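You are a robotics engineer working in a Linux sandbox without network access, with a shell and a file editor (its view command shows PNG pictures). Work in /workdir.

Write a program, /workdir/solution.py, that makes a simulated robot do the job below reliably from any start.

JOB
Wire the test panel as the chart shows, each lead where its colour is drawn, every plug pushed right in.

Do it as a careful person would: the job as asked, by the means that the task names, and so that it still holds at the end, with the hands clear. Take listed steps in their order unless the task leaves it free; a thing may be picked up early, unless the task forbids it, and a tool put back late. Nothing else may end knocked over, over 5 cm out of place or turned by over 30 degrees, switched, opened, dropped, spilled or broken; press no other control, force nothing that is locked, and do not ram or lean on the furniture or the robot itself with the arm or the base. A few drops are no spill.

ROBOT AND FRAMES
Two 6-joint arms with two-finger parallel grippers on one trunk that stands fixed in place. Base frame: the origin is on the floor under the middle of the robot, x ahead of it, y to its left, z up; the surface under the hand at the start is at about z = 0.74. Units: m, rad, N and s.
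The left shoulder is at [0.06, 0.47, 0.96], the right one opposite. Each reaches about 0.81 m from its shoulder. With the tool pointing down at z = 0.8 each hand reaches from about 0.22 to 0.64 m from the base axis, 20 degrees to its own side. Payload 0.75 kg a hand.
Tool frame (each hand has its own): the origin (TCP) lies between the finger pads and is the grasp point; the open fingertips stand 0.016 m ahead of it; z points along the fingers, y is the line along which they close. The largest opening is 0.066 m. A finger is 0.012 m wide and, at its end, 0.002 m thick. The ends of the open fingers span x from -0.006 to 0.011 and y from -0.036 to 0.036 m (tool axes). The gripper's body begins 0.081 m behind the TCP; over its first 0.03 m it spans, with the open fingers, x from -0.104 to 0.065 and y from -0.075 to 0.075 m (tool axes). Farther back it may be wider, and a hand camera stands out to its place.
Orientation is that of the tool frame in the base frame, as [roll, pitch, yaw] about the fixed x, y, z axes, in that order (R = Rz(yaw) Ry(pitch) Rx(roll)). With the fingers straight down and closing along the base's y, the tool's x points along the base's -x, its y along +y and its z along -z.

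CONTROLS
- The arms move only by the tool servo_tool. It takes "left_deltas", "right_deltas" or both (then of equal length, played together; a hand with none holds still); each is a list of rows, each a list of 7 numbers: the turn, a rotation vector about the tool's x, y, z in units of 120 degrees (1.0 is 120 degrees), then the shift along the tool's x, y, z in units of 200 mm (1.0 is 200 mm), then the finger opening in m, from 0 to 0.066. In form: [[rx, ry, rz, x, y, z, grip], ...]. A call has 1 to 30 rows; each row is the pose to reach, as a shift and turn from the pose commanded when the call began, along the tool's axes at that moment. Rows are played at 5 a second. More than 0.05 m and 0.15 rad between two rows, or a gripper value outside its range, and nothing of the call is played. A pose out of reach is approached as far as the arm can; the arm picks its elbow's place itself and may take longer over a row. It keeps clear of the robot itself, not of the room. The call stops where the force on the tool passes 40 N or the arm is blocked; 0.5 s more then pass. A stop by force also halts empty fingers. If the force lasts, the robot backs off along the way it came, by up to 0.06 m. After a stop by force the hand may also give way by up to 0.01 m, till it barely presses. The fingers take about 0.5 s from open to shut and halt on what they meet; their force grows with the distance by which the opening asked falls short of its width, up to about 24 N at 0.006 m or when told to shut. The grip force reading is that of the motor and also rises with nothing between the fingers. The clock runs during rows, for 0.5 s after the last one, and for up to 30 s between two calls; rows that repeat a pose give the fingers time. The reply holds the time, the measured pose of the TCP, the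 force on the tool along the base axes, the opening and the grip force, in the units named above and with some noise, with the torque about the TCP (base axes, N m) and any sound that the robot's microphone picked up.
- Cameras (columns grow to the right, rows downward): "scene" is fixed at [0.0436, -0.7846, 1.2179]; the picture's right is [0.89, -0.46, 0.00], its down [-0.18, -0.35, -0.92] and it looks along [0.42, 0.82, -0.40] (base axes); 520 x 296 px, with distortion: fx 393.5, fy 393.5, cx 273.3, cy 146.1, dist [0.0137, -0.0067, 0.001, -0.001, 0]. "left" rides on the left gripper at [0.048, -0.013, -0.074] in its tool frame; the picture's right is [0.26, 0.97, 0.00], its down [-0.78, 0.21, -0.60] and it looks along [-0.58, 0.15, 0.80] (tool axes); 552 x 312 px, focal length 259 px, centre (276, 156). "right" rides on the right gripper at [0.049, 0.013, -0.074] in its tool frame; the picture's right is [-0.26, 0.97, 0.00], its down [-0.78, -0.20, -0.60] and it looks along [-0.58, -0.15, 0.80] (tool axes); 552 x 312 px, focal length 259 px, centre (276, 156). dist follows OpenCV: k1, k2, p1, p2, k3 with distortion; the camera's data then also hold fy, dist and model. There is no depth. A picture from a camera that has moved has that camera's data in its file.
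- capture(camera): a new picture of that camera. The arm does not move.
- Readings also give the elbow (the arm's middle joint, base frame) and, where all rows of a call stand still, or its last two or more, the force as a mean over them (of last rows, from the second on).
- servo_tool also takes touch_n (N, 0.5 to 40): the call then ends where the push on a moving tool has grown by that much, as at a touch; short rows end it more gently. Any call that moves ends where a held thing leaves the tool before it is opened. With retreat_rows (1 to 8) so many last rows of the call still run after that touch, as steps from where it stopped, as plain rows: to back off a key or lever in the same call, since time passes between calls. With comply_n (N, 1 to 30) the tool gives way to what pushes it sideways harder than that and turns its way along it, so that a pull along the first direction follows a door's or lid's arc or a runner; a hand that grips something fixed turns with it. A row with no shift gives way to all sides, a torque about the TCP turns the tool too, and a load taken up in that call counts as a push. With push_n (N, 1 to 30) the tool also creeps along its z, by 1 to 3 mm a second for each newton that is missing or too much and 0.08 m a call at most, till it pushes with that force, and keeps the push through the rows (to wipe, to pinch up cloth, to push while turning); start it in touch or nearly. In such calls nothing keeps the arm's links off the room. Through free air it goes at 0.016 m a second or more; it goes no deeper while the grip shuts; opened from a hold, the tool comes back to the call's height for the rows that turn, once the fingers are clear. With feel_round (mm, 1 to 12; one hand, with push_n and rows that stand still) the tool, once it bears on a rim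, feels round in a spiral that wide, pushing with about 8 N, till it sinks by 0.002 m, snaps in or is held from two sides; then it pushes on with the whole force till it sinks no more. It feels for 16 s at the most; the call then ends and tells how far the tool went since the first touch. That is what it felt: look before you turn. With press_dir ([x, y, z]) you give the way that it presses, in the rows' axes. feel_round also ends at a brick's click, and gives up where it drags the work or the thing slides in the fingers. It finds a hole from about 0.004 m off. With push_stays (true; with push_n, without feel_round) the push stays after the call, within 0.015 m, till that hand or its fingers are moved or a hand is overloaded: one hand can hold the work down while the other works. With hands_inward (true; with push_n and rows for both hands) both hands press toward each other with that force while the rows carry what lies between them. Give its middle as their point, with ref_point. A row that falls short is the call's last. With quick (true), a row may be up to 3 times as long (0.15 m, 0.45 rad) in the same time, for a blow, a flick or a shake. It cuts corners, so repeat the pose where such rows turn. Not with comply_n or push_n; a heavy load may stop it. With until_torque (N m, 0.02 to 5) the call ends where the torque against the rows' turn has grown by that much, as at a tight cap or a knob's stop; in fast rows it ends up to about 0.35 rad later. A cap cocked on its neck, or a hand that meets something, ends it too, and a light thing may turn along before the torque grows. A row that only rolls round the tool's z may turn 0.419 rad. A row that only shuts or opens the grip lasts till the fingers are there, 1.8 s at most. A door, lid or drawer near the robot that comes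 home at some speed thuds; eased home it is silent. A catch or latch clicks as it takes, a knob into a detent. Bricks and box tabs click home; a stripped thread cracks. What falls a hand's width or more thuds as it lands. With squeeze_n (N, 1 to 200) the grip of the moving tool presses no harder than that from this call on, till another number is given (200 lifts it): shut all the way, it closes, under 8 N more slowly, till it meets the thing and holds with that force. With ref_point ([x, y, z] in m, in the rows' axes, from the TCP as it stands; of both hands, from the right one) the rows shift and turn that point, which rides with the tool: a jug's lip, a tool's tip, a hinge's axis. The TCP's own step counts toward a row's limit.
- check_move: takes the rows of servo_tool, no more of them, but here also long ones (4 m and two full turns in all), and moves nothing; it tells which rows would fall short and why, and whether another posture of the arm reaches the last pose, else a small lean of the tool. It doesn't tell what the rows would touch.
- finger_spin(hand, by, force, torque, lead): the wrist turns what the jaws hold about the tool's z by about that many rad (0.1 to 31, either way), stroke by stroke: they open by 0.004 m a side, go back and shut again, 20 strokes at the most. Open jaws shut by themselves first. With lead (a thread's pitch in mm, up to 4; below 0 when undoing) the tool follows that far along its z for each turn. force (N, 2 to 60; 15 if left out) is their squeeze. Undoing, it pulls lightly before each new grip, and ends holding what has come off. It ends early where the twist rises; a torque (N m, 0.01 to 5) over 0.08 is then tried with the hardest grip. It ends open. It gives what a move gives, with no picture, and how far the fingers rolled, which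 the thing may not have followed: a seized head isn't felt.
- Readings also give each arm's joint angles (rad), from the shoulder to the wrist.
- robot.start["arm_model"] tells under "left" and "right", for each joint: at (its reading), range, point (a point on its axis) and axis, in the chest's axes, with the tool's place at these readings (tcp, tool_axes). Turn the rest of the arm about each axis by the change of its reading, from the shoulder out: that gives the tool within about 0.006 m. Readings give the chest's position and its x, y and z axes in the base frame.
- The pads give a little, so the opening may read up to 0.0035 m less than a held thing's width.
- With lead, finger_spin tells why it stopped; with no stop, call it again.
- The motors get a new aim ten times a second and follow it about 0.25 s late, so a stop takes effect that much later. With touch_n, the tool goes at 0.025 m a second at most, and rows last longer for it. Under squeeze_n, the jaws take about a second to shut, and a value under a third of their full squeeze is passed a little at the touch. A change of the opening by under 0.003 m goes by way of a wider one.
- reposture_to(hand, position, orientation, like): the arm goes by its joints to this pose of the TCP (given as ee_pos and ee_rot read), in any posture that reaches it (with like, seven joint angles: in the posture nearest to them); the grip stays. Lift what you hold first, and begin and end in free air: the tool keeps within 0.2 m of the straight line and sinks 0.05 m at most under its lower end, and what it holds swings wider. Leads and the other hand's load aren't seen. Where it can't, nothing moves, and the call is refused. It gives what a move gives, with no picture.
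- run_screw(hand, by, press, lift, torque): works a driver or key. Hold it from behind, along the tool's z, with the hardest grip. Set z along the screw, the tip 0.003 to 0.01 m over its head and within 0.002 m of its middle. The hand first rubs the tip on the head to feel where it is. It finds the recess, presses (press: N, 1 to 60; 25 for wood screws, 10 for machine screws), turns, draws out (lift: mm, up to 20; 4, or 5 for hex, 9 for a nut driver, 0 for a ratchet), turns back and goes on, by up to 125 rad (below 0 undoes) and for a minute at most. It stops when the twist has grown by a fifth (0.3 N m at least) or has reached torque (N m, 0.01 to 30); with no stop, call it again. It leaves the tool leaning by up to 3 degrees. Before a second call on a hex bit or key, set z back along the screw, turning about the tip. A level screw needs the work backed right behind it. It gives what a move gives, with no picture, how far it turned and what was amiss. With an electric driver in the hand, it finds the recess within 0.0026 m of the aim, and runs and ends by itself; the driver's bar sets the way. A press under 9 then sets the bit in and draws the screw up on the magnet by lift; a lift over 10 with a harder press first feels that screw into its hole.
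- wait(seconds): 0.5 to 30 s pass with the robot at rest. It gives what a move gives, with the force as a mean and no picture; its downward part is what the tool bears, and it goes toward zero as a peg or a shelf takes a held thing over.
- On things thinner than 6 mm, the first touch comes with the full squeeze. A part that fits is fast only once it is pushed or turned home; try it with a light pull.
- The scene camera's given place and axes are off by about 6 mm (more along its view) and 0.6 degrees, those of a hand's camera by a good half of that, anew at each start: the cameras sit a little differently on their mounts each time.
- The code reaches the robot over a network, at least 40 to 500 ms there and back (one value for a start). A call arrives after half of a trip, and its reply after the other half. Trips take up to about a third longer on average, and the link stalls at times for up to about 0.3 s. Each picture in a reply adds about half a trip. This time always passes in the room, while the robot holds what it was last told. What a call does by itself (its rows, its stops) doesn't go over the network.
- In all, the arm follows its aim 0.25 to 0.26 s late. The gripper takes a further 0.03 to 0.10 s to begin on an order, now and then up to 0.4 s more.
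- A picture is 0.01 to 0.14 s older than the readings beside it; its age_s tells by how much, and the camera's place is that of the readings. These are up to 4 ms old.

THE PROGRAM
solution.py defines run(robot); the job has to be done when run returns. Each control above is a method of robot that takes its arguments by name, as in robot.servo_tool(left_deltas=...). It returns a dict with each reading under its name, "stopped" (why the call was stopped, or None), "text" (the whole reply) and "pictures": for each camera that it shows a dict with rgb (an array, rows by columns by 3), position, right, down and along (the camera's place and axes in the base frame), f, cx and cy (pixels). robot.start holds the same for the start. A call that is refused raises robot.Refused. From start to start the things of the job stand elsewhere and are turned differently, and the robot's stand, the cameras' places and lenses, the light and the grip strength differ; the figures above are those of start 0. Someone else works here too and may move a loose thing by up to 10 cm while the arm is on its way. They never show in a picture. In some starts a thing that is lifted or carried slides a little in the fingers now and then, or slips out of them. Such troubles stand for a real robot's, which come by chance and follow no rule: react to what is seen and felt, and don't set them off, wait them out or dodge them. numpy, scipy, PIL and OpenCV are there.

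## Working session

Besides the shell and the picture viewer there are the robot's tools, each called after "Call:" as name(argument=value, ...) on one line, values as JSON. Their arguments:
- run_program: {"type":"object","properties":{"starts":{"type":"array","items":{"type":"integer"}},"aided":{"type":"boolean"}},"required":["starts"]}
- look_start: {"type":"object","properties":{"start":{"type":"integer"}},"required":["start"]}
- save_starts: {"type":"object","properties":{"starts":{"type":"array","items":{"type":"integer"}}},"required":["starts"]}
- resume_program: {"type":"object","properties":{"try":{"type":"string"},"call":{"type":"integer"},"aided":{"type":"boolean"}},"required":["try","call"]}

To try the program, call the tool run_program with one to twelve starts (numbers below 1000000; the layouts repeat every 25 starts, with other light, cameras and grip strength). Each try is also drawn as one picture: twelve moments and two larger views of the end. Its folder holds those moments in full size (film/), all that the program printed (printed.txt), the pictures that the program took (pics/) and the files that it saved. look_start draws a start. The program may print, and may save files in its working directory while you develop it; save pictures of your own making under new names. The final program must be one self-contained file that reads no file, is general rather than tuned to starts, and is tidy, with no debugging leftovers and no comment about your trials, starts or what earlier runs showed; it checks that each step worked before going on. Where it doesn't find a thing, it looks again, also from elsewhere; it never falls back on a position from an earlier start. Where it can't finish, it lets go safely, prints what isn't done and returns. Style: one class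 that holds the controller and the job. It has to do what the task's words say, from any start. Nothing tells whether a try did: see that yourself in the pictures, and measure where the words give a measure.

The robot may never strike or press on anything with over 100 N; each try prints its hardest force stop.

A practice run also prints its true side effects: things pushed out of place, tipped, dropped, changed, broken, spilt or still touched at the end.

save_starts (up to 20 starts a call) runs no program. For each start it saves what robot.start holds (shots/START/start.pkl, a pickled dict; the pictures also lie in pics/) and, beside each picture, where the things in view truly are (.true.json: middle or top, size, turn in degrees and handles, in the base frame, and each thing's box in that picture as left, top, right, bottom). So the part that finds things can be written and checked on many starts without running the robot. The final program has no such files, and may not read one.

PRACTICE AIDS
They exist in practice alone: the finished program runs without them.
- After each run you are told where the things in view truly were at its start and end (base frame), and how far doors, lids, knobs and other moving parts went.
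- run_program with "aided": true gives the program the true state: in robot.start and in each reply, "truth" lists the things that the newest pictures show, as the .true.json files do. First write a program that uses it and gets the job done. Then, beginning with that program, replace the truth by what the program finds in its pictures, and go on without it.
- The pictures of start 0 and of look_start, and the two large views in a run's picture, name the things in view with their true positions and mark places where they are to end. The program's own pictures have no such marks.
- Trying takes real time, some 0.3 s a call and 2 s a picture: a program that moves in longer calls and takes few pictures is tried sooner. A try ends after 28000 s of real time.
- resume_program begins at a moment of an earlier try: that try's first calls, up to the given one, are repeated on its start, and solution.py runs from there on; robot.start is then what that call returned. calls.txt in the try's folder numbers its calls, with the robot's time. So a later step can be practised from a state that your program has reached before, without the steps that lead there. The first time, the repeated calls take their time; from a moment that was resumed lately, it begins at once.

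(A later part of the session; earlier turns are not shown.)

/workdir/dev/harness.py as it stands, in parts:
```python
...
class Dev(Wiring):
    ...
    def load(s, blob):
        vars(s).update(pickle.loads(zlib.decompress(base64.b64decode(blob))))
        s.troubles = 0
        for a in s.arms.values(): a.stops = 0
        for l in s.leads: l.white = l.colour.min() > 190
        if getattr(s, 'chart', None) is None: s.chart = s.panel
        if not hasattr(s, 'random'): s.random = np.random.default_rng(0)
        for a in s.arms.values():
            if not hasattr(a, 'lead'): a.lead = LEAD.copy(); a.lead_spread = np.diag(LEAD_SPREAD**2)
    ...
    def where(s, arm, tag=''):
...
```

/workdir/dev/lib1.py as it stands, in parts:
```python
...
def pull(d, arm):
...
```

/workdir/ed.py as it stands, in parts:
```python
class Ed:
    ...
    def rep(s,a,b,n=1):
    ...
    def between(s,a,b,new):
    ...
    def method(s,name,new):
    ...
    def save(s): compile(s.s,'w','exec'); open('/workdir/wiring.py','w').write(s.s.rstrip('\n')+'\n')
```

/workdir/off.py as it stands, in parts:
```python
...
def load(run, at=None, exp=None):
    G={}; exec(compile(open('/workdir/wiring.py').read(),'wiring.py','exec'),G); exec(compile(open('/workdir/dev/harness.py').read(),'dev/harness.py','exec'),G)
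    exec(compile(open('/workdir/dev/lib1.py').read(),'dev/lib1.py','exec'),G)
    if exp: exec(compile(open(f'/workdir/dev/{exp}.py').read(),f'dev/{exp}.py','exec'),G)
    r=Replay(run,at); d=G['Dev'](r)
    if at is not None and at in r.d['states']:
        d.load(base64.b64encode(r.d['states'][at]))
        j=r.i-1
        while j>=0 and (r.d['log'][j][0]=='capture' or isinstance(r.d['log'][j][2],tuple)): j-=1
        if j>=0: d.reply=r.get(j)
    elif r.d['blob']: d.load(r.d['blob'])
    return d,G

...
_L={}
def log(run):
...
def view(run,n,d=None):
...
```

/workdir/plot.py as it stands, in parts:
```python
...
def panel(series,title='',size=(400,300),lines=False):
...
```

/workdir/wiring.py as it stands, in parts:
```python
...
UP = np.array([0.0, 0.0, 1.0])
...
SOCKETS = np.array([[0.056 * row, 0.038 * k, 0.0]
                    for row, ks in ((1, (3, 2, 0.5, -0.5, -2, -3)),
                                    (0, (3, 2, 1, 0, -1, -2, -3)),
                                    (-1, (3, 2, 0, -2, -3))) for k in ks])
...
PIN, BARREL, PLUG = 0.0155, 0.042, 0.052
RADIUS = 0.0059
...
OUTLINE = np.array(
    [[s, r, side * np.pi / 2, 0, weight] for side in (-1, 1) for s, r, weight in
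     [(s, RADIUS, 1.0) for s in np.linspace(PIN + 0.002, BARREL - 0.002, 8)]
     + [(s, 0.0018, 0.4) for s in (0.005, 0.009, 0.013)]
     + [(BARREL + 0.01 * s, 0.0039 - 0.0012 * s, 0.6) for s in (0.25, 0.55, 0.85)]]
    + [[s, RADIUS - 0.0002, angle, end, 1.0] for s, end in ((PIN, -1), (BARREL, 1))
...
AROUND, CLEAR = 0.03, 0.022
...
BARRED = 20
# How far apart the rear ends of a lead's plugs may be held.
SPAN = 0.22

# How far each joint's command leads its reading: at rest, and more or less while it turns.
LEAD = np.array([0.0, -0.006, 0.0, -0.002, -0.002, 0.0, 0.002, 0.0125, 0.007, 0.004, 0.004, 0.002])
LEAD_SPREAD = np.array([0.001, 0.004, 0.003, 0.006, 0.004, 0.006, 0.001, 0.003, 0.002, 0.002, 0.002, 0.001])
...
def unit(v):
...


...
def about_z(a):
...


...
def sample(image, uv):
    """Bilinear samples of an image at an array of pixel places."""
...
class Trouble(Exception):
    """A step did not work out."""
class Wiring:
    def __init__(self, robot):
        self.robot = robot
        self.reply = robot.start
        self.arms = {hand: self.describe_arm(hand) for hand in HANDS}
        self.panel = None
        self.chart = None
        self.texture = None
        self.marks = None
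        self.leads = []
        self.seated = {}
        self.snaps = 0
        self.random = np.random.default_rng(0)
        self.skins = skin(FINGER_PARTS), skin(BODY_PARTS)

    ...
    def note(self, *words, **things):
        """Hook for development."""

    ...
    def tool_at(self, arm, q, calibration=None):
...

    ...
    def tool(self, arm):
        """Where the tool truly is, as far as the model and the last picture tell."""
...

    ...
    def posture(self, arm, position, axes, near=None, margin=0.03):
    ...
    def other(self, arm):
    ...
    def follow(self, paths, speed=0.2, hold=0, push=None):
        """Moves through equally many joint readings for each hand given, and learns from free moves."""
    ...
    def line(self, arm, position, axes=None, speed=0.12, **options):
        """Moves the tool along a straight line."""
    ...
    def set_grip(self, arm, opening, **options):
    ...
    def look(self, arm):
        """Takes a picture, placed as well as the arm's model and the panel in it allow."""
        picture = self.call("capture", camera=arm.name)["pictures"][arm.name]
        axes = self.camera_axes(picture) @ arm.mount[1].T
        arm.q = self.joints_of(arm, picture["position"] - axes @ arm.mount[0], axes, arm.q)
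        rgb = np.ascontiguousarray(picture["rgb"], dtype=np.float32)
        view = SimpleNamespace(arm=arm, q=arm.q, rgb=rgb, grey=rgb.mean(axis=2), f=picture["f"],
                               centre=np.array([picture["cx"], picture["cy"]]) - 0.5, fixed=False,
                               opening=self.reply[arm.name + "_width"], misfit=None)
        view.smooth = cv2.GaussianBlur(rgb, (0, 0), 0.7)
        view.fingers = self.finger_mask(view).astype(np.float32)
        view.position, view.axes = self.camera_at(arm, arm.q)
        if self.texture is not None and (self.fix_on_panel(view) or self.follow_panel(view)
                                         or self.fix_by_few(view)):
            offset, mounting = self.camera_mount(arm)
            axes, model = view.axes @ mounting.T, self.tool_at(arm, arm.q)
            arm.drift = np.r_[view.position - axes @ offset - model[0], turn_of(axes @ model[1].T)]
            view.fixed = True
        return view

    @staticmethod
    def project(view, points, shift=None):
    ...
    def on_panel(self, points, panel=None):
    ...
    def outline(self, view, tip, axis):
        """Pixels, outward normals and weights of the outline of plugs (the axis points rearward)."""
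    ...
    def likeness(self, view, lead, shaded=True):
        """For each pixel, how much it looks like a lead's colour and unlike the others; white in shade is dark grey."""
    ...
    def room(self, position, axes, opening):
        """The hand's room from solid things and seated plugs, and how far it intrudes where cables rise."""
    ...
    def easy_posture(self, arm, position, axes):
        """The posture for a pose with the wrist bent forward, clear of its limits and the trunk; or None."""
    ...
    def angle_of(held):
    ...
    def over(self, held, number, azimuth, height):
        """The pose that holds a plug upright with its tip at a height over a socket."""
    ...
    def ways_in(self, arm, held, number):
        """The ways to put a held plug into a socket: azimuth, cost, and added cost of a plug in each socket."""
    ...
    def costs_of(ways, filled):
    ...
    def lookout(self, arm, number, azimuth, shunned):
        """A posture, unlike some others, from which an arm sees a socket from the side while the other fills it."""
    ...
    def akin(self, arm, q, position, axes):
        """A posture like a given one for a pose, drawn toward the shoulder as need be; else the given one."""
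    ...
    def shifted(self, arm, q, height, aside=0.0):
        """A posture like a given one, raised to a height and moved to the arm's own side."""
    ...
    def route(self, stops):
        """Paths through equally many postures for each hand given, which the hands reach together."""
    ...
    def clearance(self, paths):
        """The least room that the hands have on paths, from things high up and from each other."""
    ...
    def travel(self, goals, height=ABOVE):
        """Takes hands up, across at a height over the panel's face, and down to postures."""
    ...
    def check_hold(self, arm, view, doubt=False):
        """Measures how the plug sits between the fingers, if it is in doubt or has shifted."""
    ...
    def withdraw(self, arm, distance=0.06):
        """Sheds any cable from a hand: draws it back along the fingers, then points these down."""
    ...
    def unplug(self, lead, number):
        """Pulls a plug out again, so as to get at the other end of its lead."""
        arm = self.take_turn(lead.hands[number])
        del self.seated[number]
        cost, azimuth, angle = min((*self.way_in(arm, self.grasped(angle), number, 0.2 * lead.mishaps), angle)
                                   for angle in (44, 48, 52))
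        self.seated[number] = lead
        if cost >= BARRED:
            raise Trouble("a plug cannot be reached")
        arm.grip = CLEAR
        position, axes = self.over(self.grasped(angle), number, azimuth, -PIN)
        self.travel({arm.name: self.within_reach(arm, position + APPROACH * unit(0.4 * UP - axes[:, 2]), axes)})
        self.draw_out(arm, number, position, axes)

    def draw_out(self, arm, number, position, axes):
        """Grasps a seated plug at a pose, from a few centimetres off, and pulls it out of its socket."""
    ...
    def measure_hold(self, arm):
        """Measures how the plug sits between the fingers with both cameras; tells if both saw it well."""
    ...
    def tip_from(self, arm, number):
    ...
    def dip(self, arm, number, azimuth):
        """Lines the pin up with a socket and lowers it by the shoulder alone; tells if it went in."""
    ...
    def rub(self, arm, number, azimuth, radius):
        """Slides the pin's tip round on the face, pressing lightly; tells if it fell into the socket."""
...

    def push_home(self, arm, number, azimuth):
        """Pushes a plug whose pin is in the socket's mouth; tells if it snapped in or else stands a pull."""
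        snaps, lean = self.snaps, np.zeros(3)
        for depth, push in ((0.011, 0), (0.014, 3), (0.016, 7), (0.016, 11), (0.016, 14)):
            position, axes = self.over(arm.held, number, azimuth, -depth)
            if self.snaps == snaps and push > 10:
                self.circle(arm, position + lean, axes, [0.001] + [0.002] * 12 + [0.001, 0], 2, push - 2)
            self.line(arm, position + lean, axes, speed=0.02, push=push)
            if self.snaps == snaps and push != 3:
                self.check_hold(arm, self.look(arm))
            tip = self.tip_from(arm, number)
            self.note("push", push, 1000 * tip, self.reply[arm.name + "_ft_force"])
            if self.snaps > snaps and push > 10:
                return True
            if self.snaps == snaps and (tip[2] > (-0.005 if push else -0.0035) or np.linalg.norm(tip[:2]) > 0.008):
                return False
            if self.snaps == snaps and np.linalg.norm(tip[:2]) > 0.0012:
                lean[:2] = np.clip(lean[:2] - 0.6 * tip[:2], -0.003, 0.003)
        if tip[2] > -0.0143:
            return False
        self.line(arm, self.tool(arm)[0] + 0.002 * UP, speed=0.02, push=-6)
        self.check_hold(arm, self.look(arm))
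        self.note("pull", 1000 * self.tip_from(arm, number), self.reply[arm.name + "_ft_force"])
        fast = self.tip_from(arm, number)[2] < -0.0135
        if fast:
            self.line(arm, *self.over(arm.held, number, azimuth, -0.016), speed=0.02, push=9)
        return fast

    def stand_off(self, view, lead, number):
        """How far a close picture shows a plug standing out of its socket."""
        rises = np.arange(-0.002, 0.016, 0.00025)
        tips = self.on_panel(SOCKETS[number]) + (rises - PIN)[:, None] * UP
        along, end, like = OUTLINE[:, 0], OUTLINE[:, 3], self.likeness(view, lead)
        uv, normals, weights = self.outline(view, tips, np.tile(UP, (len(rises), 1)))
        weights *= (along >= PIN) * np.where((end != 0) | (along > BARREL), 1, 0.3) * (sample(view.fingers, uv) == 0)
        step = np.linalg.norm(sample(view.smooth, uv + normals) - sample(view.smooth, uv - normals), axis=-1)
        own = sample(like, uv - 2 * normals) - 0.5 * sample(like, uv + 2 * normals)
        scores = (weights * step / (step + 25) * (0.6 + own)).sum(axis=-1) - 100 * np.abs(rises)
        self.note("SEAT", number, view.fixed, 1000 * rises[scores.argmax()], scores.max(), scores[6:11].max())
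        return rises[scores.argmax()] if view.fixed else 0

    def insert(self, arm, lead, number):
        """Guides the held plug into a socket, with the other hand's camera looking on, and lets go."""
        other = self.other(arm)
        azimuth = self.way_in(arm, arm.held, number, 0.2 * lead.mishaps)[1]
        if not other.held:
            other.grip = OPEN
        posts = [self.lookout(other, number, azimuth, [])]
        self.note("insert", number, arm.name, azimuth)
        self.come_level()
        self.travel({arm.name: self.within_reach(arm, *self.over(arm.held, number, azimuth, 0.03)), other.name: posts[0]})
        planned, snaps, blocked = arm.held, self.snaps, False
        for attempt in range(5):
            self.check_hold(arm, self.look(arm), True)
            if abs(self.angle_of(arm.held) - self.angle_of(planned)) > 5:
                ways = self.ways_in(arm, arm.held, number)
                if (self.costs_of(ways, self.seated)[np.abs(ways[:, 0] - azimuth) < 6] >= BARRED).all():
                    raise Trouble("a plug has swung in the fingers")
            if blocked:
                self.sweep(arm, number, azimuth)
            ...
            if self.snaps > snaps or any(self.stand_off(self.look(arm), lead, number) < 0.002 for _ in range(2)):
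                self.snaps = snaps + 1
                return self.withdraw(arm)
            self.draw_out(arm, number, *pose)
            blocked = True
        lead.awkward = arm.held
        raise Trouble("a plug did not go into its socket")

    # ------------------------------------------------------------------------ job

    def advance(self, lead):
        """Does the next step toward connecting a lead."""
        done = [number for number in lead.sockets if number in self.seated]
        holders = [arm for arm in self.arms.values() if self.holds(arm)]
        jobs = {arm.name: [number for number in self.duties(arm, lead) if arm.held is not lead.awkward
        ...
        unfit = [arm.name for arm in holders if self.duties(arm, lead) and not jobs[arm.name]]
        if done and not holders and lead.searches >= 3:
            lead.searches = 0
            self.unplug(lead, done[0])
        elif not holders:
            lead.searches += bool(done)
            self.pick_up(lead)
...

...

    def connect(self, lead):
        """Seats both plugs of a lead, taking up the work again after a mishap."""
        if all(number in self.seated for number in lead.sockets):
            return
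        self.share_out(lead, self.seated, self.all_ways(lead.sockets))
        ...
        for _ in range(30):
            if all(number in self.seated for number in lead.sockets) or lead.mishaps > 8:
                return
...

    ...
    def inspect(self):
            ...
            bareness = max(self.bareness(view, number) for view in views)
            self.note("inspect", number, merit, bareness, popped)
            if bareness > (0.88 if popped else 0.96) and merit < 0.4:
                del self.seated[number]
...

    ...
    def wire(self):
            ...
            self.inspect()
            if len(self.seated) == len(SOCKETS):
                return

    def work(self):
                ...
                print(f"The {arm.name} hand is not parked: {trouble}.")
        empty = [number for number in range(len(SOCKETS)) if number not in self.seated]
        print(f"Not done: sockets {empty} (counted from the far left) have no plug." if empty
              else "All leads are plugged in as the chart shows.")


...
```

View /workdir/v/a.png

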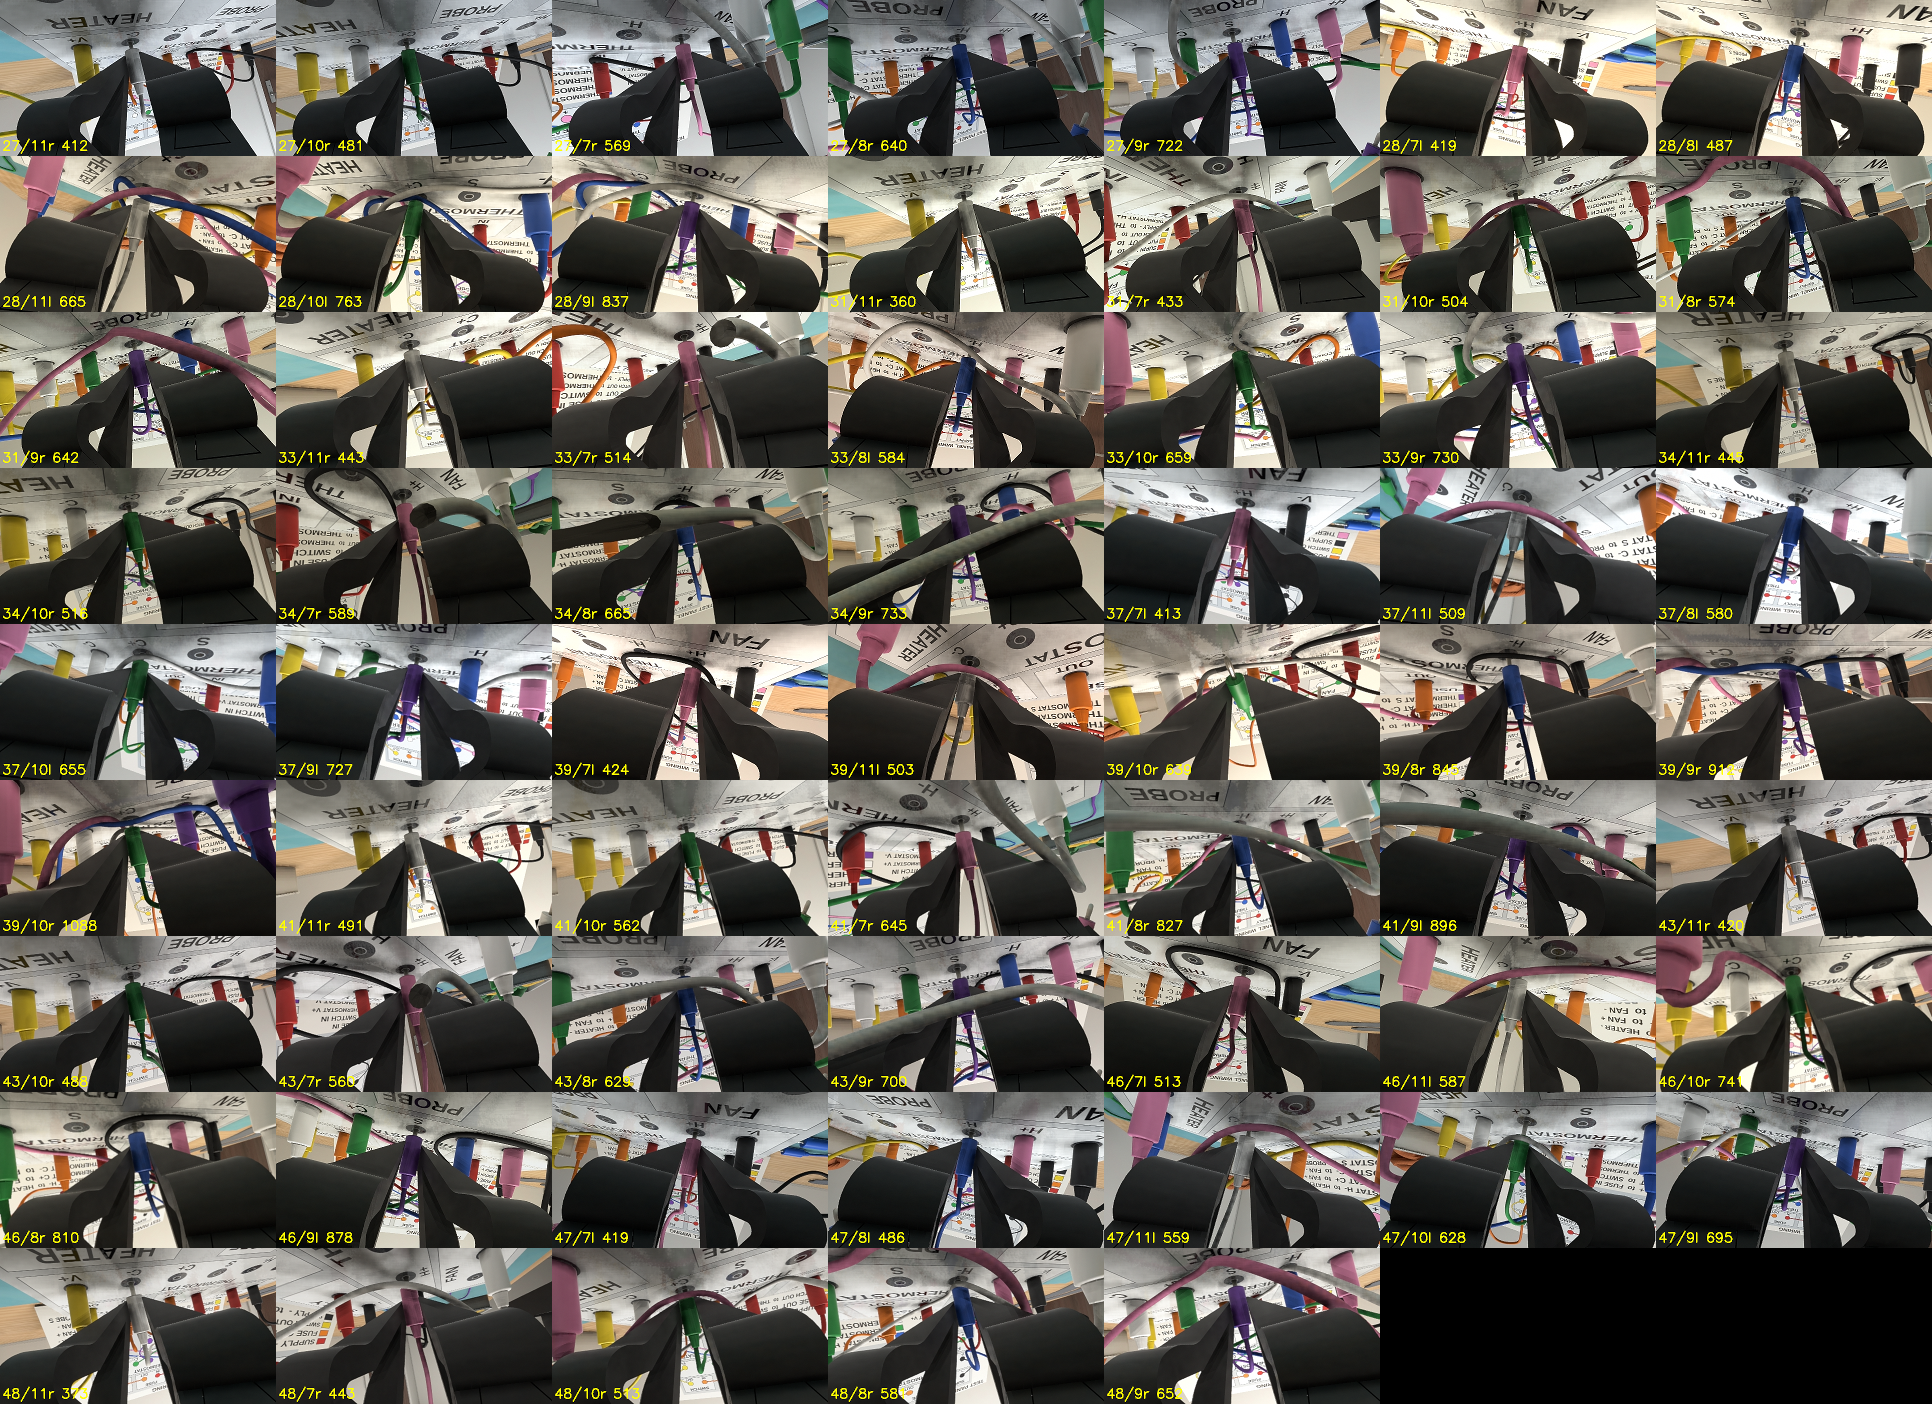

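```bash
cd /workdir; cat ed.py; sed -n 790,804p wiring.py; sed -n 905,911p wiring.py; sed -n 1176,1200p wiring.py; sed -n 1386,1470p wiring.py
```

```text
class Ed:
    def __init__(s): s.s=open('/workdir/wiring.py').read()
    def rep(s,a,b,n=1):
        assert s.s.count(a)==n,(s.s.count(a),a); s.s=s.s.replace(a,b)
    def between(s,a,b,new):
        assert s.s.count(a)==1,(s.s.count(a),a)
        i=s.s.index(a); j=len(s.s) if b is None else s.s.index(b,i+1); s.s=s.s[:i]+new+s.s[j:]
    def method(s,name,new):
        import re
        m=re.search(r'^(    @staticmethod\n)?    def %s\('%name,s.s,re.M); assert m,name
        n=re.search(r'(?<=\n)(    (@staticmethod|def |# ---)|\S)',s.s[m.end():])
        j=m.end()+n.start() if n else len(s.s)
        s.s=s.s[:m.start()]+(new.strip('\n')+'\n\n' if new.strip() else '')+s.s[j:]
    def save(s): compile(s.s,'w','exec'); open('/workdir/wiring.py','w').write(s.s.rstrip('\n')+'\n')
    def park(self, arm):
        q = self.posture(arm, np.array([0.3, 0.38 * arm.side, 1.0]), leaning(0, 0), EASY)
        if self.texture is None:
            self.swing(arm, q)
        else:
            self.travel({arm.name: q})

    def look_from(self, arm, position, axes):
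        """Takes a picture from a pose, or from the nearest one toward the shoulder in reach."""
        inward = unit((arm.shoulder - position) * [1, 1, 0])
        while not self.postures(arm, position, axes) and position @ inward < arm.shoulder @ inward:
            position = position + 0.01 * inward
        self.swing(arm, self.posture(arm, position, axes, EASY))
        return self.look(arm)

    def take_turn(self, hand):
        """Moves the other arm out of this one's way."""
        for arm in self.arms.values():
            if arm.name != hand and arm.side * self.tool(arm)[0][1] < 0.35:
                self.park(arm)
        return self.arms[hand]

    def views_of(self, target, hand=None):
        """Yields pictures of a place, each from a direction unlike those before."""
        arm = self.take_turn(hand or ("left" if target[1] > 0 else "right"))
        arm.grip = OPEN
        offset, mounting = self.camera_mount(arm)
        options, sights = [], []
        for azimuth in range(-120, 121, 20):
            for tilt in (-30, -15, 0, 15):
                axes = leaning(azimuth, tilt)
                sight = axes @ mounting @ unit(np.array([0, -0.12, 1]))
                distance = max(0.23, (self.panel[2] + 0.165 - target[2]) / -sight[2])
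                position = target - distance * sight - axes @ offset
                q = self.easy_posture(arm, position, axes)
                if q is not None and self.room(position, axes, OPEN)[0] > 0.02:
                    behind = self.behind_panel(target - distance * sight, target - 0.01 * UP)
                    cost = 4 * distance + 2 * behind + 0.3 * self.strain(q)
                    options.append(SimpleNamespace(q=q, sight=sight, cost=cost))
        while options:
            best = min(options, key=lambda option: option.cost + 0.25 * np.abs(option.q - arm.q).max() + sum(
                4 * max(0.5 - np.linalg.norm(option.sight - sight), 0) for sight in sights))
            options = [option for option in options if option is not best]
            sights.append(best.sight)
            self.travel({arm.name: best.q})
            yield self.look(arm)

        self.leads = plans[0][1]

    def duties(self, arm, lead):
        """The free sockets of a lead that an arm is to fill."""
        return [number for number, hand in lead.hands.items() if hand == arm.name and number not in self.seated]

    def choices(self, arm, lead, angles):
        """Holds by which an arm may take a plug, each with the cost of going on from it."""
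        holds, numbers = [self.grasped(angle) for angle in angles], self.duties(arm, lead)
        return [(arm, held, min([7] + [self.way_in(arm, held, number)[0] for number in numbers])
                 + abs(angle - 44) / 45) for held, angle in zip(holds, angles)]

    @staticmethod
    def cable_room(arm, plug, position, axes):
        """How far the cable of a hanging plug passes in front of the motor, or on its inner side."""
        x, y, z = axes.T @ (plug.cable - position) - PINCH
        front = z * np.sin(np.radians(GRAZING)) - x * np.cos(np.radians(GRAZING))
        aside = -arm.side * y - 0.026
        return np.hypot(max(front, 0), max(aside, 0)) + min(max(front, aside), 0)

    def best_grasp(self, plug, choices, tree=None, chance=0.0, like=None):
        """The best way to take a plug, among choices of an arm, a hold and a cost.

        If the plug hangs from the other hand, the tree holds that hand's points.
        """
        grasps, hanging = [SimpleNamespace(cost=np.inf)], tree is not None
        across = unit(np.cross(plug.axis, [1, 0.02, 0.03] if abs(plug.axis[2]) > 0.7 else UP))
        for (arm, held, cost), slant, roll in product(choices, (0, -0.2, 0.2, -0.4, 0.4) if hanging else (0,),
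                                                      np.radians(range(0, 360, 10))):
            axis, opening = unit(held.axis + [0, slant, 0]), AROUND + 0.015 * abs(slant)
            inner, outer = unit(UP - axis * axis[2]), turn(roll * plug.axis) @ across
            axes = np.array([plug.axis, outer, np.cross(plug.axis, outer)]).T @ [axis, inner, np.cross(axis, inner)]
            position, ahead = plug.middle - axes @ PINCH, axes[:, 2]
            retreat = -ahead if hanging else unit(UP - ahead)
            q = self.easy_posture(arm, position, axes) if ahead[2] < 0.3 else None
            if q is None or self.easy_posture(arm, position + APPROACH * retreat, axes) is None:
                continue
            room, crowding = self.room(position + 0.002 * UP, axes, opening)
            if room < -0.002:
                continue
            total = (cost + self.strain(q) + 0.5 * crowding + 500 * max(0.001 - room, 0) + 3 * axes[2, 1] ** 2
                     + 1.5 * slant ** 2 + chance * self.random.random())
            if hanging:
                total += (2 * max(0.3 - ahead[0], 0) + 60 * max(0.025 - self.cable_room(arm, plug, position, axes), 0)
                          + 60 * max(0.05 - self.gap(tree, position - 0.012 * ahead, axes, opening), 0)
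                          - 2.2 * axes[2, 1] ** 2 + (0 if like is None else 1.5 - np.trace(axes.T @ like) / 2))
            grasps.append(SimpleNamespace(cost=total, arm=arm, plug=plug, axis=axis, axes=axes,
                                          position=position, retreat=retreat, opening=opening))
        return min(grasps, key=lambda grasp: grasp.cost)

    def lookout(self, arm, number, azimuth, shunned):
        """A posture, unlike some others, from which an arm sees a socket from the side while the other fills it."""
        worker, socket = self.other(arm), self.on_panel(SOCKETS[number])
        pose = self.over(worker.held, number, azimuth, 0.008)
        tree = self.hand_tree(*pose, 2 * RADIUS)
        first = unit((socket - pose[0] - pose[1] @ worker.mount[0])[:2])
        offset, mounting = self.camera_mount(arm)
        plugs = self.on_panel(SOCKETS[list(self.seated)])
        shunned = [unit(socket - self.camera_at(arm, q)[0]) for q in shunned]
        options = []
        free = np.array([[-0.42, -0.43, 1], [0.42, -0.43, 1]] if arm.held else [[0, -0.25, 1]])
        for heading, tilt, ray, distance in product(range(-130, 131, 10), (10, 20, 30, 40, 50), unit(free),
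                                                    (0.2, 0.24, 0.28)):
            axes = leaning(heading, tilt)
            sight = axes @ mounting @ ray
            position = socket - distance * sight - axes @ offset
            q = self.easy_posture(arm, position, axes)
            if q is None or position[2] < socket[2] + 0.075:
                continue
            if arm.held and np.linalg.norm(self.placed(arm.held, position, axes).rear - socket
                                           - (PLUG - PIN) * UP) > SPAN:
                continue
            line = socket + 0.018 * UP - np.linspace(0.02, 0.2, 31)[:, None] * sight
            blocked = (np.linalg.norm((line[:, None] - plugs)[..., :2], axis=2) < 0.012) \
                & (line[:, 2:] < socket[2] + 0.05)
            options.append((self.strain(q) + 2.5 * (first @ unit(sight[:2])) ** 2 + 5 * distance
                            + 0.7 * blocked.any() + 250 * max(0.012 - tree.query(line[3:])[0].min(), 0)
                            + 8 * max(socket[2] + ABOVE - position[2], 0)
                            + sum(5 * max(0.4 - np.linalg.norm(sight - other), 0) for other in shunned),
                            q, position, axes))
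        for _, q, position, axes in sorted(options, key=lambda option: option[0]):
            if self.room(position, axes, arm.grip)[0] > 0.02 and all(
                    self.gap(tree, position - rise * UP, axes, arm.grip) > 0.038 for rise in (0, 0.03, -0.035)):
                return q
        raise Trouble("there is no room for both hands")
```

```bash
cd /workdir; cat > /tmp/e46.py <<'E'
import sys; sys.path.insert(0,'/workdir')
from ed import Ed
e=Ed()
e.rep('''SPAN = 0.22
''','''SPAN = 0.22
# How strongly the pictures must speak for a plug standing out before it is put in afresh.
DOUBT = 3
''')
e.rep('''        self.snaps = 0
        self.random''','''        self.doubts = {}
        self.cluttered = set()
        self.snaps = 0
        self.random''')
e.rep('''            view.fixed = True
        return view
''','''            view.fixed = True
        view.panel = self.panel
        return view
''')
e.method('let_go','''
    def release(self, arm, opening=CLEAR):
        """Relaxes the arm and opens the fingers a little."""
        with suppress(Trouble):
            self.line(arm, self.tool(arm)[0] + 0.001 * UP, push=0)
        self.set_grip(arm, opening)
        arm.held = None

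    def let_go(self, arm, opening=CLEAR):
        """Releases a plug and draws the fingers back."""
        self.release(arm, opening)
        position, axes = self.tool(arm)
        self.line(arm, position + 0.045 * unit(0.4 * UP - axes[:, 2]), speed=0.08)
''')
e.method('sweep','''
    def sweep(self, arm, number, azimuth, height):
        """Bends cables away from a socket, leading the pin's tip round it as widely as there is room."""
        centre, axes = self.over(arm.held, number, azimuth, height)
        least, start = min(self.room(centre, axes, 2 * RADIUS)[0], 0.002), 16 * self.random.random()
        path = []
        for step, widest in enumerate(np.r_[0.007, np.linspace(0.007, 0.022, 16), [0.022] * 18]):
            goals = centre + np.linspace(widest, 0.007, 8)[:, None] * about_z((start + step) * np.pi / 8)[:, 0]
            goal = next((goal for goal in goals if self.easy_posture(arm, goal, axes) is not None
                         and self.room(goal, axes, 2 * RADIUS)[0] >= least), goals[-1])
            path.append(self.posture(arm, goal + 0.006 * UP * (step == 0), axes))
        self.follow({arm.name: path}, push=0)
        self.note("swept", 1000 * self.tip_from(arm, number))
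        self.line(arm, self.tool(arm)[0] + 0.008 * UP, speed=0.05, push=0)
        self.cluttered.discard(number)
''')
e.rep('''    def push_home(self, arm, number, azimuth):
        """Pushes a plug whose pin is in the socket's mouth; tells if it snapped in or else stands a pull."""
''','''    def push_home(self, arm, number, azimuth, wary):
        """Pushes a plug whose pin is in the socket's mouth; tells if it snapped in or else stands a pull.

        If wary, it gives up on a plug that halts a cable's thickness short.
        """
''')
e.rep('''            if self.snaps == snaps and (tip[2] > (-0.005 if push else -0.0035) or np.linalg.norm(tip[:2]) > 0.008):
                return False
''','''            if self.snaps == snaps and (tip[2] > (-0.005 if push else -0.0035) or np.linalg.norm(tip[:2]) > 0.008
                                        or wary and push > 5 and -0.0146 < tip[2] < -0.0126):
                return False
''')
e.method('stand_off','''
    def stand_off(self, view, number, most=0.005):
        """How much better a picture fits a plug that stands out of its socket than one pushed right in."""
        rises = np.arange(-0.001, most, 0.00025)
        tips = self.on_panel(SOCKETS[number]) + (rises - PIN)[:, None] * UP
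        along, end, like = OUTLINE[:, 0], OUTLINE[:, 3], self.likeness(view, self.seated[number])
        uv, normals, weights = self.outline(view, tips, np.tile(UP, (len(rises), 1)))
        weights *= (along >= PIN) * np.where((end != 0) | (along > BARREL), 1, 0.3) * (sample(view.fingers, uv) == 0)
        step = np.linalg.norm(sample(view.smooth, uv + normals) - sample(view.smooth, uv - normals), axis=-1)
        own = sample(like, uv - 2 * normals) - 0.5 * sample(like, uv + 2 * normals)
        scores = (weights * step / (step + 25) * (0.6 + own)).sum(axis=-1) - 100 * np.abs(rises)
        self.note("SEAT", number, view.arm.name, view.fixed, 1000 * rises[scores.argmax()], scores.max(), scores[rises > 0.0016].max() - scores[rises < 0.0011].max())
        return view.fixed * (scores[rises > 0.0016].max() - scores[rises < 0.0011].max())

    def tugged(self, arm, number, before):
        """Tells whether the panel has moved, since a picture by the other hand, as an arm left a socket."""
        after, spots = self.look(before.arm), SOCKETS[number] + [[0, -0.04, 0], [0, 0.04, 0]]
        if before.fixed and after.fixed:
            shift = self.project(after, self.on_panel(spots)) - self.project(before, self.on_panel(spots, before.panel))
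            self.note("tug", np.abs(shift).max())
            return np.abs(shift).max() > 6
        self.note("tug unseen", before.fixed, after.fixed)
        return not self.look(arm).fixed or np.abs(self.panel - before.panel).max() > 0.005

    def stir(self, arm, q, radius):
        """Screws the fingers back from a posture on a wide helix, out of any loop of cable round them."""
        position, axes = self.tool_at(arm, q)
        self.follow(self.route({arm.name: [self.akin(arm, q, position - 0.06 * axes[:, 2], axes), q]}))
        for share in (1, 0.7, 0.4):
            helix = [position + axes @ (share * radius * min(k / 3, 1, (30 - k) / 3) * about_z(k * np.pi / 6)[:, 0]
                                        - (0.02 + 0.0014 * k) * UP) for k in range(31)]
            paths = {arm.name: [self.akin(arm, q, point, axes) for point in helix]}
            if self.clearance(paths) > 0.005:
                return self.follow(paths)

    def leave(self, arm, number, before):
        """Takes an open hand off a socket: up off the cables that it has pressed down, then back and away.

        While the panel follows the hand, a cable has caught on the fingers, and the hand tries again.
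        """
        self.line(arm, self.tool(arm)[0] + 0.04 * UP, speed=0.06)
        low = arm.q
        if getattr(self, 'peek', False): self.look(arm)
        for radius in (0, 0.02, 0.025, 0.03):
            if radius:
                self.note("HOOKED")
                self.stir(arm, low, radius)
                before = self.look(before.arm)
            self.withdraw(arm, 0.02 if radius else 0.075)
            if not self.tugged(arm, number, before):
                self.doubts[number] += self.stand_off(self.look(arm), number)
                paths = self.route({arm.name: [self.shifted(arm, arm.q, self.panel[2] + 0.14)]})
                if self.clearance(paths) < 0.008:
                    return
                self.follow(paths)
                if not self.tugged(arm, number, before):
                    return
''')
e.between('''        planned, snaps, blocked = arm.held, self.snaps, False''','''    # ------------------------------------------------------------------------ job''','''        planned, snaps = arm.held, self.snaps
        for attempt in range(5):
            self.check_hold(arm, self.look(arm), True)
            if number in self.cluttered:
                self.sweep(arm, number, azimuth, 0.001 - 0.0005 * attempt)
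                self.check_hold(arm, self.look(arm), True)
            if abs(self.angle_of(arm.held) - self.angle_of(planned)) > 5:
                ways = self.ways_in(arm, arm.held, number)
                if (self.costs_of(ways, self.seated)[np.abs(ways[:, 0] - azimuth) < 6] >= BARRED).all():
                    raise Trouble("a plug has swung in the fingers")
            self.line(arm, *self.over(arm.held, number, azimuth, 0.012), speed=0.06, push=0 if attempt else None)
            if (not self.measure_hold(arm) or attempt == 2) and attempt and len(posts) < 3:
                posts.append(self.lookout(other, number, azimuth, posts))
                self.note("other lookout")
                self.travel({other.name: posts[-1]}, 0.1)
                self.measure_hold(arm)
            entered = self.dip(arm, number, azimuth) or self.rub(arm, number, azimuth, 0.0022 + 0.0003 * attempt)
            if not (entered and self.push_home(arm, number, azimuth, attempt < 2 and lead.mishaps < 2)):
                if self.tip_from(arm, number)[2] < -0.012:
                    self.note("BLOCKED")
                    self.cluttered.add(number)
                self.line(arm, self.tool(arm)[0] + (0.01 - self.tip_from(arm, number)[2]) * UP, speed=0.05, push=0)
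                if self.snaps <= snaps:
                    continue
            self.seated[number], self.doubts[number] = lead, 0
            self.release(arm)
            views = [self.look(arm), self.look(other)]
            most, self.snaps = 0.005 if self.snaps > snaps else 0.016, snaps + 1
            self.doubts[number] = sum(self.stand_off(view, number, most) for view in views)
            if self.doubts[number] < DOUBT or attempt == 4:
                return self.leave(arm, number, views[1])
            self.note("PROUD")
            self.draw_out(arm, number, *self.over(planned, number, azimuth, -PIN))
            self.snaps = snaps
        lead.awkward = arm.held
        raise Trouble("a plug did not go into its socket")

''')
e.rep('''                    del self.seated[number]
                    return
''','''                    del self.seated[number]
                    self.cluttered |= {number} if self.doubts[number] >= DOUBT else set()
                    return
''')
e.save()
E
python /tmp/e46.py; sed -n 464,467p wiring.py; grep -n "def on_panel" -A4 wiring.py
```

```text
                cv2.fillConvexPoly(mask, cv2.convexHull(np.round(uv).astype(np.int32)), 1)
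        return mask > 0

    # ---------------------------------------------------------------------- panel
469:    def on_panel(self, points, panel=None):
470-        panel = self.panel if panel is None else panel
471-        return points @ about_z(panel[3]).T + panel[:3]
472-
473-    def floor(self, point):
```

```bash
cd /workdir; cat > /tmp/e46b.py <<'E'
import sys; sys.path.insert(0,'/workdir')
from ed import Ed
e=Ed()
e.rep('''        self.cluttered = set()
''','''        self.redone = []
        self.cluttered = set()
''')
e.rep('''                    del self.seated[number]
                    self.cluttered |= {number} if self.doubts[number] >= DOUBT else set()
                    return
''','''                    if self.proud(number):
                        self.cluttered.add(number)
                        self.redone.append(number)
                    del self.seated[number]
                    return
''')
e.rep('''    def tugged(self''','''    def proud(self, number):
        """Tells whether a seated plug seems to stand out and is worth another try."""
        return self.doubts[number] >= DOUBT and self.redone.count(number) < 4

    def tugged(self''')
e.rep("if self.doubts[number] < DOUBT or attempt == 4:","if not self.proud(number) or attempt == 4:")
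e.rep('''        if done and not holders and lead.searches >= 3:
            lead.searches = 0
            self.unplug(lead, done[0])
''','''        if done and not holders and (lead.searches >= 3 or any(map(self.proud, done))):
            lead.searches = 0
            self.unplug(lead, max(done, key=self.proud))
''')
e.rep('''    def connect(self, lead):
        """Seats both plugs of a lead, taking up the work again after a mishap."""
        if all(number in self.seated for number in lead.sockets):
''','''    def connected(self, lead):
        return all(number in self.seated and not self.proud(number) for number in lead.sockets)

    def connect(self, lead):
        """Seats both plugs of a lead, taking up the work again after a mishap."""
        if self.connected(lead):
''')
e.rep("if all(number in self.seated for number in lead.sockets) or lead.mishaps > 8:","if self.connected(lead) or lead.mishaps > 8:")
e.rep('''            self.note("inspect", number, merit, bareness, popped)
''','''            doubt = sum(self.stand_off(view, number, 0.016 if popped else 0.005) for view in views)
            self.note("inspect", number, merit, bareness, popped, "doubt", self.doubts[number], doubt)
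            self.doubts[number] = doubt + (0 if popped else self.doubts[number])
''')
e.rep("if len(self.seated) == len(SOCKETS):","if all(map(self.connected, self.leads)):")
e.rep('''        empty = [number for number in range(len(SOCKETS)) if number not in self.seated]
        print(f"Not done: sockets {empty} (counted from the far left) have no plug." if empty
              else "All leads are plugged in as the chart shows.")
''','''        wanting = [number for number in range(len(SOCKETS))
                   if number not in self.seated or self.doubts[number] >= DOUBT]
        print(f"Not done: sockets {wanting} (counted from the far left) have no plug pushed right in." if wanting
              else "All leads are plugged in as the chart shows.")
''')
e.rep('"""Pulls a plug out again, so as to get at the other end of its lead."""','"""Pulls a plug out again, to put it in afresh or to get at the other end of its lead."""')
e.save()
s=open('/workdir/dev/harness.py').read()
s=s.replace("        if not hasattr(s, 'random')","        if not hasattr(s, 'doubts'): s.doubts = {n: 0 for n in s.seated}; s.redone = []; s.cluttered = set()\n        for n in s.seated: s.doubts.setdefault(n, 0)\n        if not hasattr(s, 'random')")
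open('/workdir/dev/harness.py','w').write(s)
E
python /tmp/e46b.py; cat > /tmp/so2.py <<'E'
import sys; sys.path.insert(0,'/workdir')
from off import *
import off, zlib
for s in (27,28,31,33,37,39,41,43,46,47,48):
    run=f'042_start{s}'; L=log(run); marks=sorted(L['states'])
    d,G=load(run,marks[-2]); d.quiet=True
    views=[view(run,n,d) for n in L['meta'] if n>marks[-2] and L['meta'][n]['fixed']]
    for most in (0.005,0.016):
        print(s,len(views),' '.join('%d:%.0f'%(k,sum(d.stand_off(v,k,most) for v in views)) for k in sorted(d.seated)))
    off._L.clear()
E
python /tmp/so2.py; cat dry.py | head -60
```

```text
27 4 0:-10 1:-11 2:6 3:-6 4:-3 5:-4 6:-13 7:-6 8:-4 9:-13 10:-7 11:-3 12:-5 13:-16 14:-8 15:2 16:-4 17:-6
27 4 0:-10 1:-11 2:6 3:-6 4:-3 5:-4 6:-13 7:-6 8:-4 9:-13 10:-7 11:-3 12:-5 13:-16 14:-8 15:3 16:-4 17:-6
28 4 0:-7 1:-15 2:-16 3:-4 4:-14 5:-5 6:-11 7:-4 8:-5 9:-12 10:3 11:1 12:-11 13:-5 14:-3 15:-10 16:-6 17:-8
28 4 0:-6 1:-15 2:-16 3:-4 4:-12 5:-5 6:-11 7:-3 8:-5 9:-12 10:3 11:2 12:-11 13:-5 14:-3 15:-10 16:-6 17:-8
31 4 0:-19 1:-6 2:-9 3:-8 4:-4 5:-2 6:-12 7:-2 8:-14 9:-17 10:-10 11:-3 12:-5 13:-4 14:-4 15:-5 16:-3 17:-4
31 4 0:-19 1:-6 2:-4 3:-8 4:-4 5:-2 6:-12 7:-2 8:-12 9:-17 10:-10 11:-2 12:-5 13:-4 14:-4 15:-5 16:-3 17:-4
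33 4 0:-21 1:-13 2:-12 3:-11 4:-12 5:-8 6:-11 7:-11 8:-22 9:-12 10:-22 11:-2 12:-7 13:-8 14:-2 15:-14 16:-6 17:-3
33 4 0:-21 1:-13 2:-12 3:-11 4:-12 5:-8 6:-11 7:-11 8:-22 9:-12 10:-22 11:-2 12:-7 13:-8 14:-2 15:-14 16:-6 17:-3
37 4 0:-9 1:-11 2:-15 3:-15 4:-5 5:-7 6:-11 7:-3 8:-16 9:-19 10:-10 11:-0 12:-10 13:-10 14:-1 15:-13 16:-5 17:-5
37 4 0:-9 1:-11 2:-15 3:-15 4:-4 5:-7 6:-11 7:-3 8:-16 9:-19 10:-10 11:1 12:-10 13:-10 14:-1 15:-13 16:-5 17:-5
39 4 0:-17 1:-11 2:-2 3:-4 4:0 5:-8 6:-19 7:-2 8:-1 9:-11 10:-1 11:-3 12:-3 13:-3 14:-4 15:-9 16:-7 17:-5
39 4 0:-17 1:-11 2:-2 3:-4 4:0 5:-8 6:-19 7:-2 8:-1 9:-8 10:-1 11:-3 12:-3 13:-3 14:-4 15:-9 16:-7 17:-5
41 4 0:-10 1:-7 2:-4 3:-8 4:-7 5:-4 6:-13 7:-5 8:8 9:-16 10:-20 11:-2 12:-7 13:-4 14:-3 15:-5 16:-7 17:-10
41 4 0:-10 1:-7 2:-2 3:-8 4:-7 5:-4 6:-13 7:-5 8:8 9:-16 10:-20 11:-2 12:-7 13:-4 14:-3 15:-5 16:-7 17:-10
43 4 0:-11 1:-15 2:-5 3:-11 4:-8 5:-9 6:-13 7:-4 8:-14 9:-21 10:-17 11:-4 12:-10 13:-10 14:-6 15:-10 16:-10 17:-13
43 4 0:-11 1:-15 2:-5 3:-11 4:-8 5:-9 6:-13 7:-4 8:-14 9:-21 10:-17 11:-4 12:-9 13:-10 14:-6 15:-10 16:-10 17:-13
46 4 0:-14 1:-5 2:-7 3:-2 4:-2 5:-4 6:-3 7:-3 8:-3 9:-5 10:-15 11:-3 12:-6 13:-3 14:-1 15:-22 16:-7 17:-18
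46 4 0:-14 1:-5 2:-4 3:-2 4:-2 5:-4 6:-3 7:-3 8:-3 9:-5 10:-15 11:-3 12:-5 13:-3 14:2 15:-22 16:-7 17:-18
47 4 0:-7 1:-11 2:-10 3:-9 4:-5 5:-12 6:-8 7:-4 8:-12 9:-19 10:-14 11:-2 12:-5 13:-7 14:-3 15:-9 16:-6 17:-6
47 4 0:-7 1:-8 2:-10 3:-9 4:-5 5:-11 6:-7 7:-4 8:-11 9:-19 10:-14 11:0 12:-5 13:-7 14:-3 15:-9 16:-6 17:-6
48 4 0:-15 1:-8 2:-1 3:-13 4:-6 5:-8 6:-16 7:-8 8:6 9:-17 10:-11 11:-2 12:-9 13:-9 14:-4 15:-8 16:-6 17:-7
48 4 0:-15 1:-8 2:4 3:-13 4:-6 5:-8 6:-16 7:-8 8:6 9:-17 10:-11 11:-2 12:-9 13:-9 14:-4 15:-8 16:-6 17:-7
"""kinematic dry run of the planning"""
from off import *
import time, copy
def dry(shift, verbose=False):
    d,G=load('037_start0',43); S=G['SOCKETS']; UP=G['UP']; NS=SimpleNamespace; MID=G['MIDDLE']
    [setattr(a,'held',None) for a in d.arms.values()]; d.random=np.random.default_rng(0); d.reply=dict(d.reply); d.quiet=not verbose; d.mark=lambda *a:None
    sh=np.r_[shift,0]; d.panel=d.panel+np.r_[sh,0]; d.chart=d.panel
    homes={(7,16):(0.29,1),(9,15):(0.37,1),(3,4):(0.45,1),(8,17):(0.53,1),(10,13):(0.29,-1),(1,2):(0.37,-1),(11,14):(0.45,-1),(0,6):(0.53,-1),(5,12):(0.292,0)}
    st=NS(rows=0,lead=None,laid=None,step='',ev=[],worst={},cpu={})
    def rears():
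        r=[d.placed(a.held,*d.tool(a)).rear for a in d.arms.values() if a.held]
        if st.laid is not None: r.append(st.laid.middle+0.023*st.laid.axis)
        return r+[d.on_panel(S[n])+0.0365*UP for n in st.lead.sockets if n in d.seated] if st.lead else []
    def follow(paths,speed=0.2,hold=0,push=None):
        n=len(next(iter(paths.values()))); st.rows+=n+4
        for k in range(n):
            for h,p in paths.items(): d.arms[h].q=p[k]
            poses=[(*d.tool(a),a.grip if a.grip>0 else 0.011) for a in d.arms.values()]
            m=dict(room=min(d.room(*p)[0] for p in poses), gap=d.gap(d.hand_tree(*poses[0]),*poses[1]))
            r=rears(); m['slack']=0.29-max([np.linalg.norm(a-b) for a in r for b in r]+[0])
            m['q4']=min(a.q[4] for a in d.arms.values()); m['lim']=min(np.minimum(a.q-a.limits[0],a.limits[1]-a.q).min() for a in d.arms.values())
            for key,v in m.items():
                if v<st.worst.get(key,(9,))[0]: st.worst[key]=(v,st.step)
    d.follow=follow
    def set_grip(arm,o,**k): arm.grip=o; d.reply[arm.name+'_width']=o; st.rows+=6; return o
    d.set_grip=set_grip; d.look=lambda arm:None; d.check_hold=lambda *a:True; d.measure_hold=lambda a:None
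    def locate(lead):
        if st.laid is not None:
            list(G['islice'](d.views_of(st.laid.middle),2)); p=st.laid; p.merit=1; p.tip=p.middle-MID*p.axis; return [p],[]
        x,s=homes[lead.sockets]; y={1:0.18,-1:-0.24,0:0.03}[s]; ax=np.array([0,s or -1,0.]); 
        list(G['islice'](d.views_of(np.array([x,y,0.757])+sh),2))
        return [NS(tip=np.array([x+e,y,0.757])+sh-0.026*ax,axis=ax,middle=np.array([x+e,y,0.757])+sh+0.003*ax,merit=1) for e in (-0.02,0.02)],[]
    d.locate=locate
    def find_hanging(views,lead,near):
        h=next(a for a in d.arms.values() if a.held); p=d.placed(h.held,*d.tool(h))
        m=p.middle+np.array([-0.02,-0.03*h.side,-0.243]); st.ev.append('hang%s'%np.round(1000*(m-near)).astype(int))
        return NS(middle=m,tip=m-MID*UP,axis=UP,merit=1,merits=np.ones(1),support=np.ones(1),cable=m+[0.01,0,0.123])
    d.find_hanging=find_hanging; d.sight_again=lambda plug,*a:plug
    def take(g,plug,lead):
        d.line(g.arm,g.position,g.axes); g.arm.held=d.grasped(d.angle_of(g)); g.arm.grip=0; d.reply[g.arm.name+'_width']=0.011; st.laid=None
        st.ev.append('%s%d(%.1f)'%(g.arm.name[0].upper(),d.angle_of(g.arm.held),g.cost))
    d.take=take
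    d.dip=lambda *a:True; d.stand_off=lambda *a:0; d.likeness=lambda *a:None
    def push_home(arm,n,az):
        d.line(arm,*d.over(arm.held,n,az,-0.0155)); st.ev.append('%s>%d@%d(%.1f)'%(arm.name[0].upper(),n,az,d.way_in(arm,arm.held,n)[0])); return True
    d.push_home=push_home
    note=d.note
    def mynote(*w):
        if w and w[0]=='lay': st.next=NS(middle=w[3],axis=w[4]); st.ev.append('lay %s(%.1f) %s %s'%(w[1][0].upper(),w[2],(1000*(w[3]-d.panel[:3])).round().astype(int),w[4][:2].round(1)))
        if w and w[0]=='withdraw': st.ev.append('w' if w[2:4]==(1,1) and np.linalg.norm(w[4])<0.07 and w[5][2]<-0.97 else 'W%s,%s,%d,%.2f'%(w[2],w[3],1000*np.linalg.norm(w[4]),w[5][2]))
        note(*w)
    d.note=mynote
    for name in ('pick_up','hang','take_hanging','insert','lay_down','withdraw'):
        def wrap(f,name=name):
            def g(*a,**k):
                old=st.step; st.step=name; t=time.process_time()
                try:
                    r=f(*a,**k)
                    if name=='lay_down': st.laid=st.next
                    return r
```

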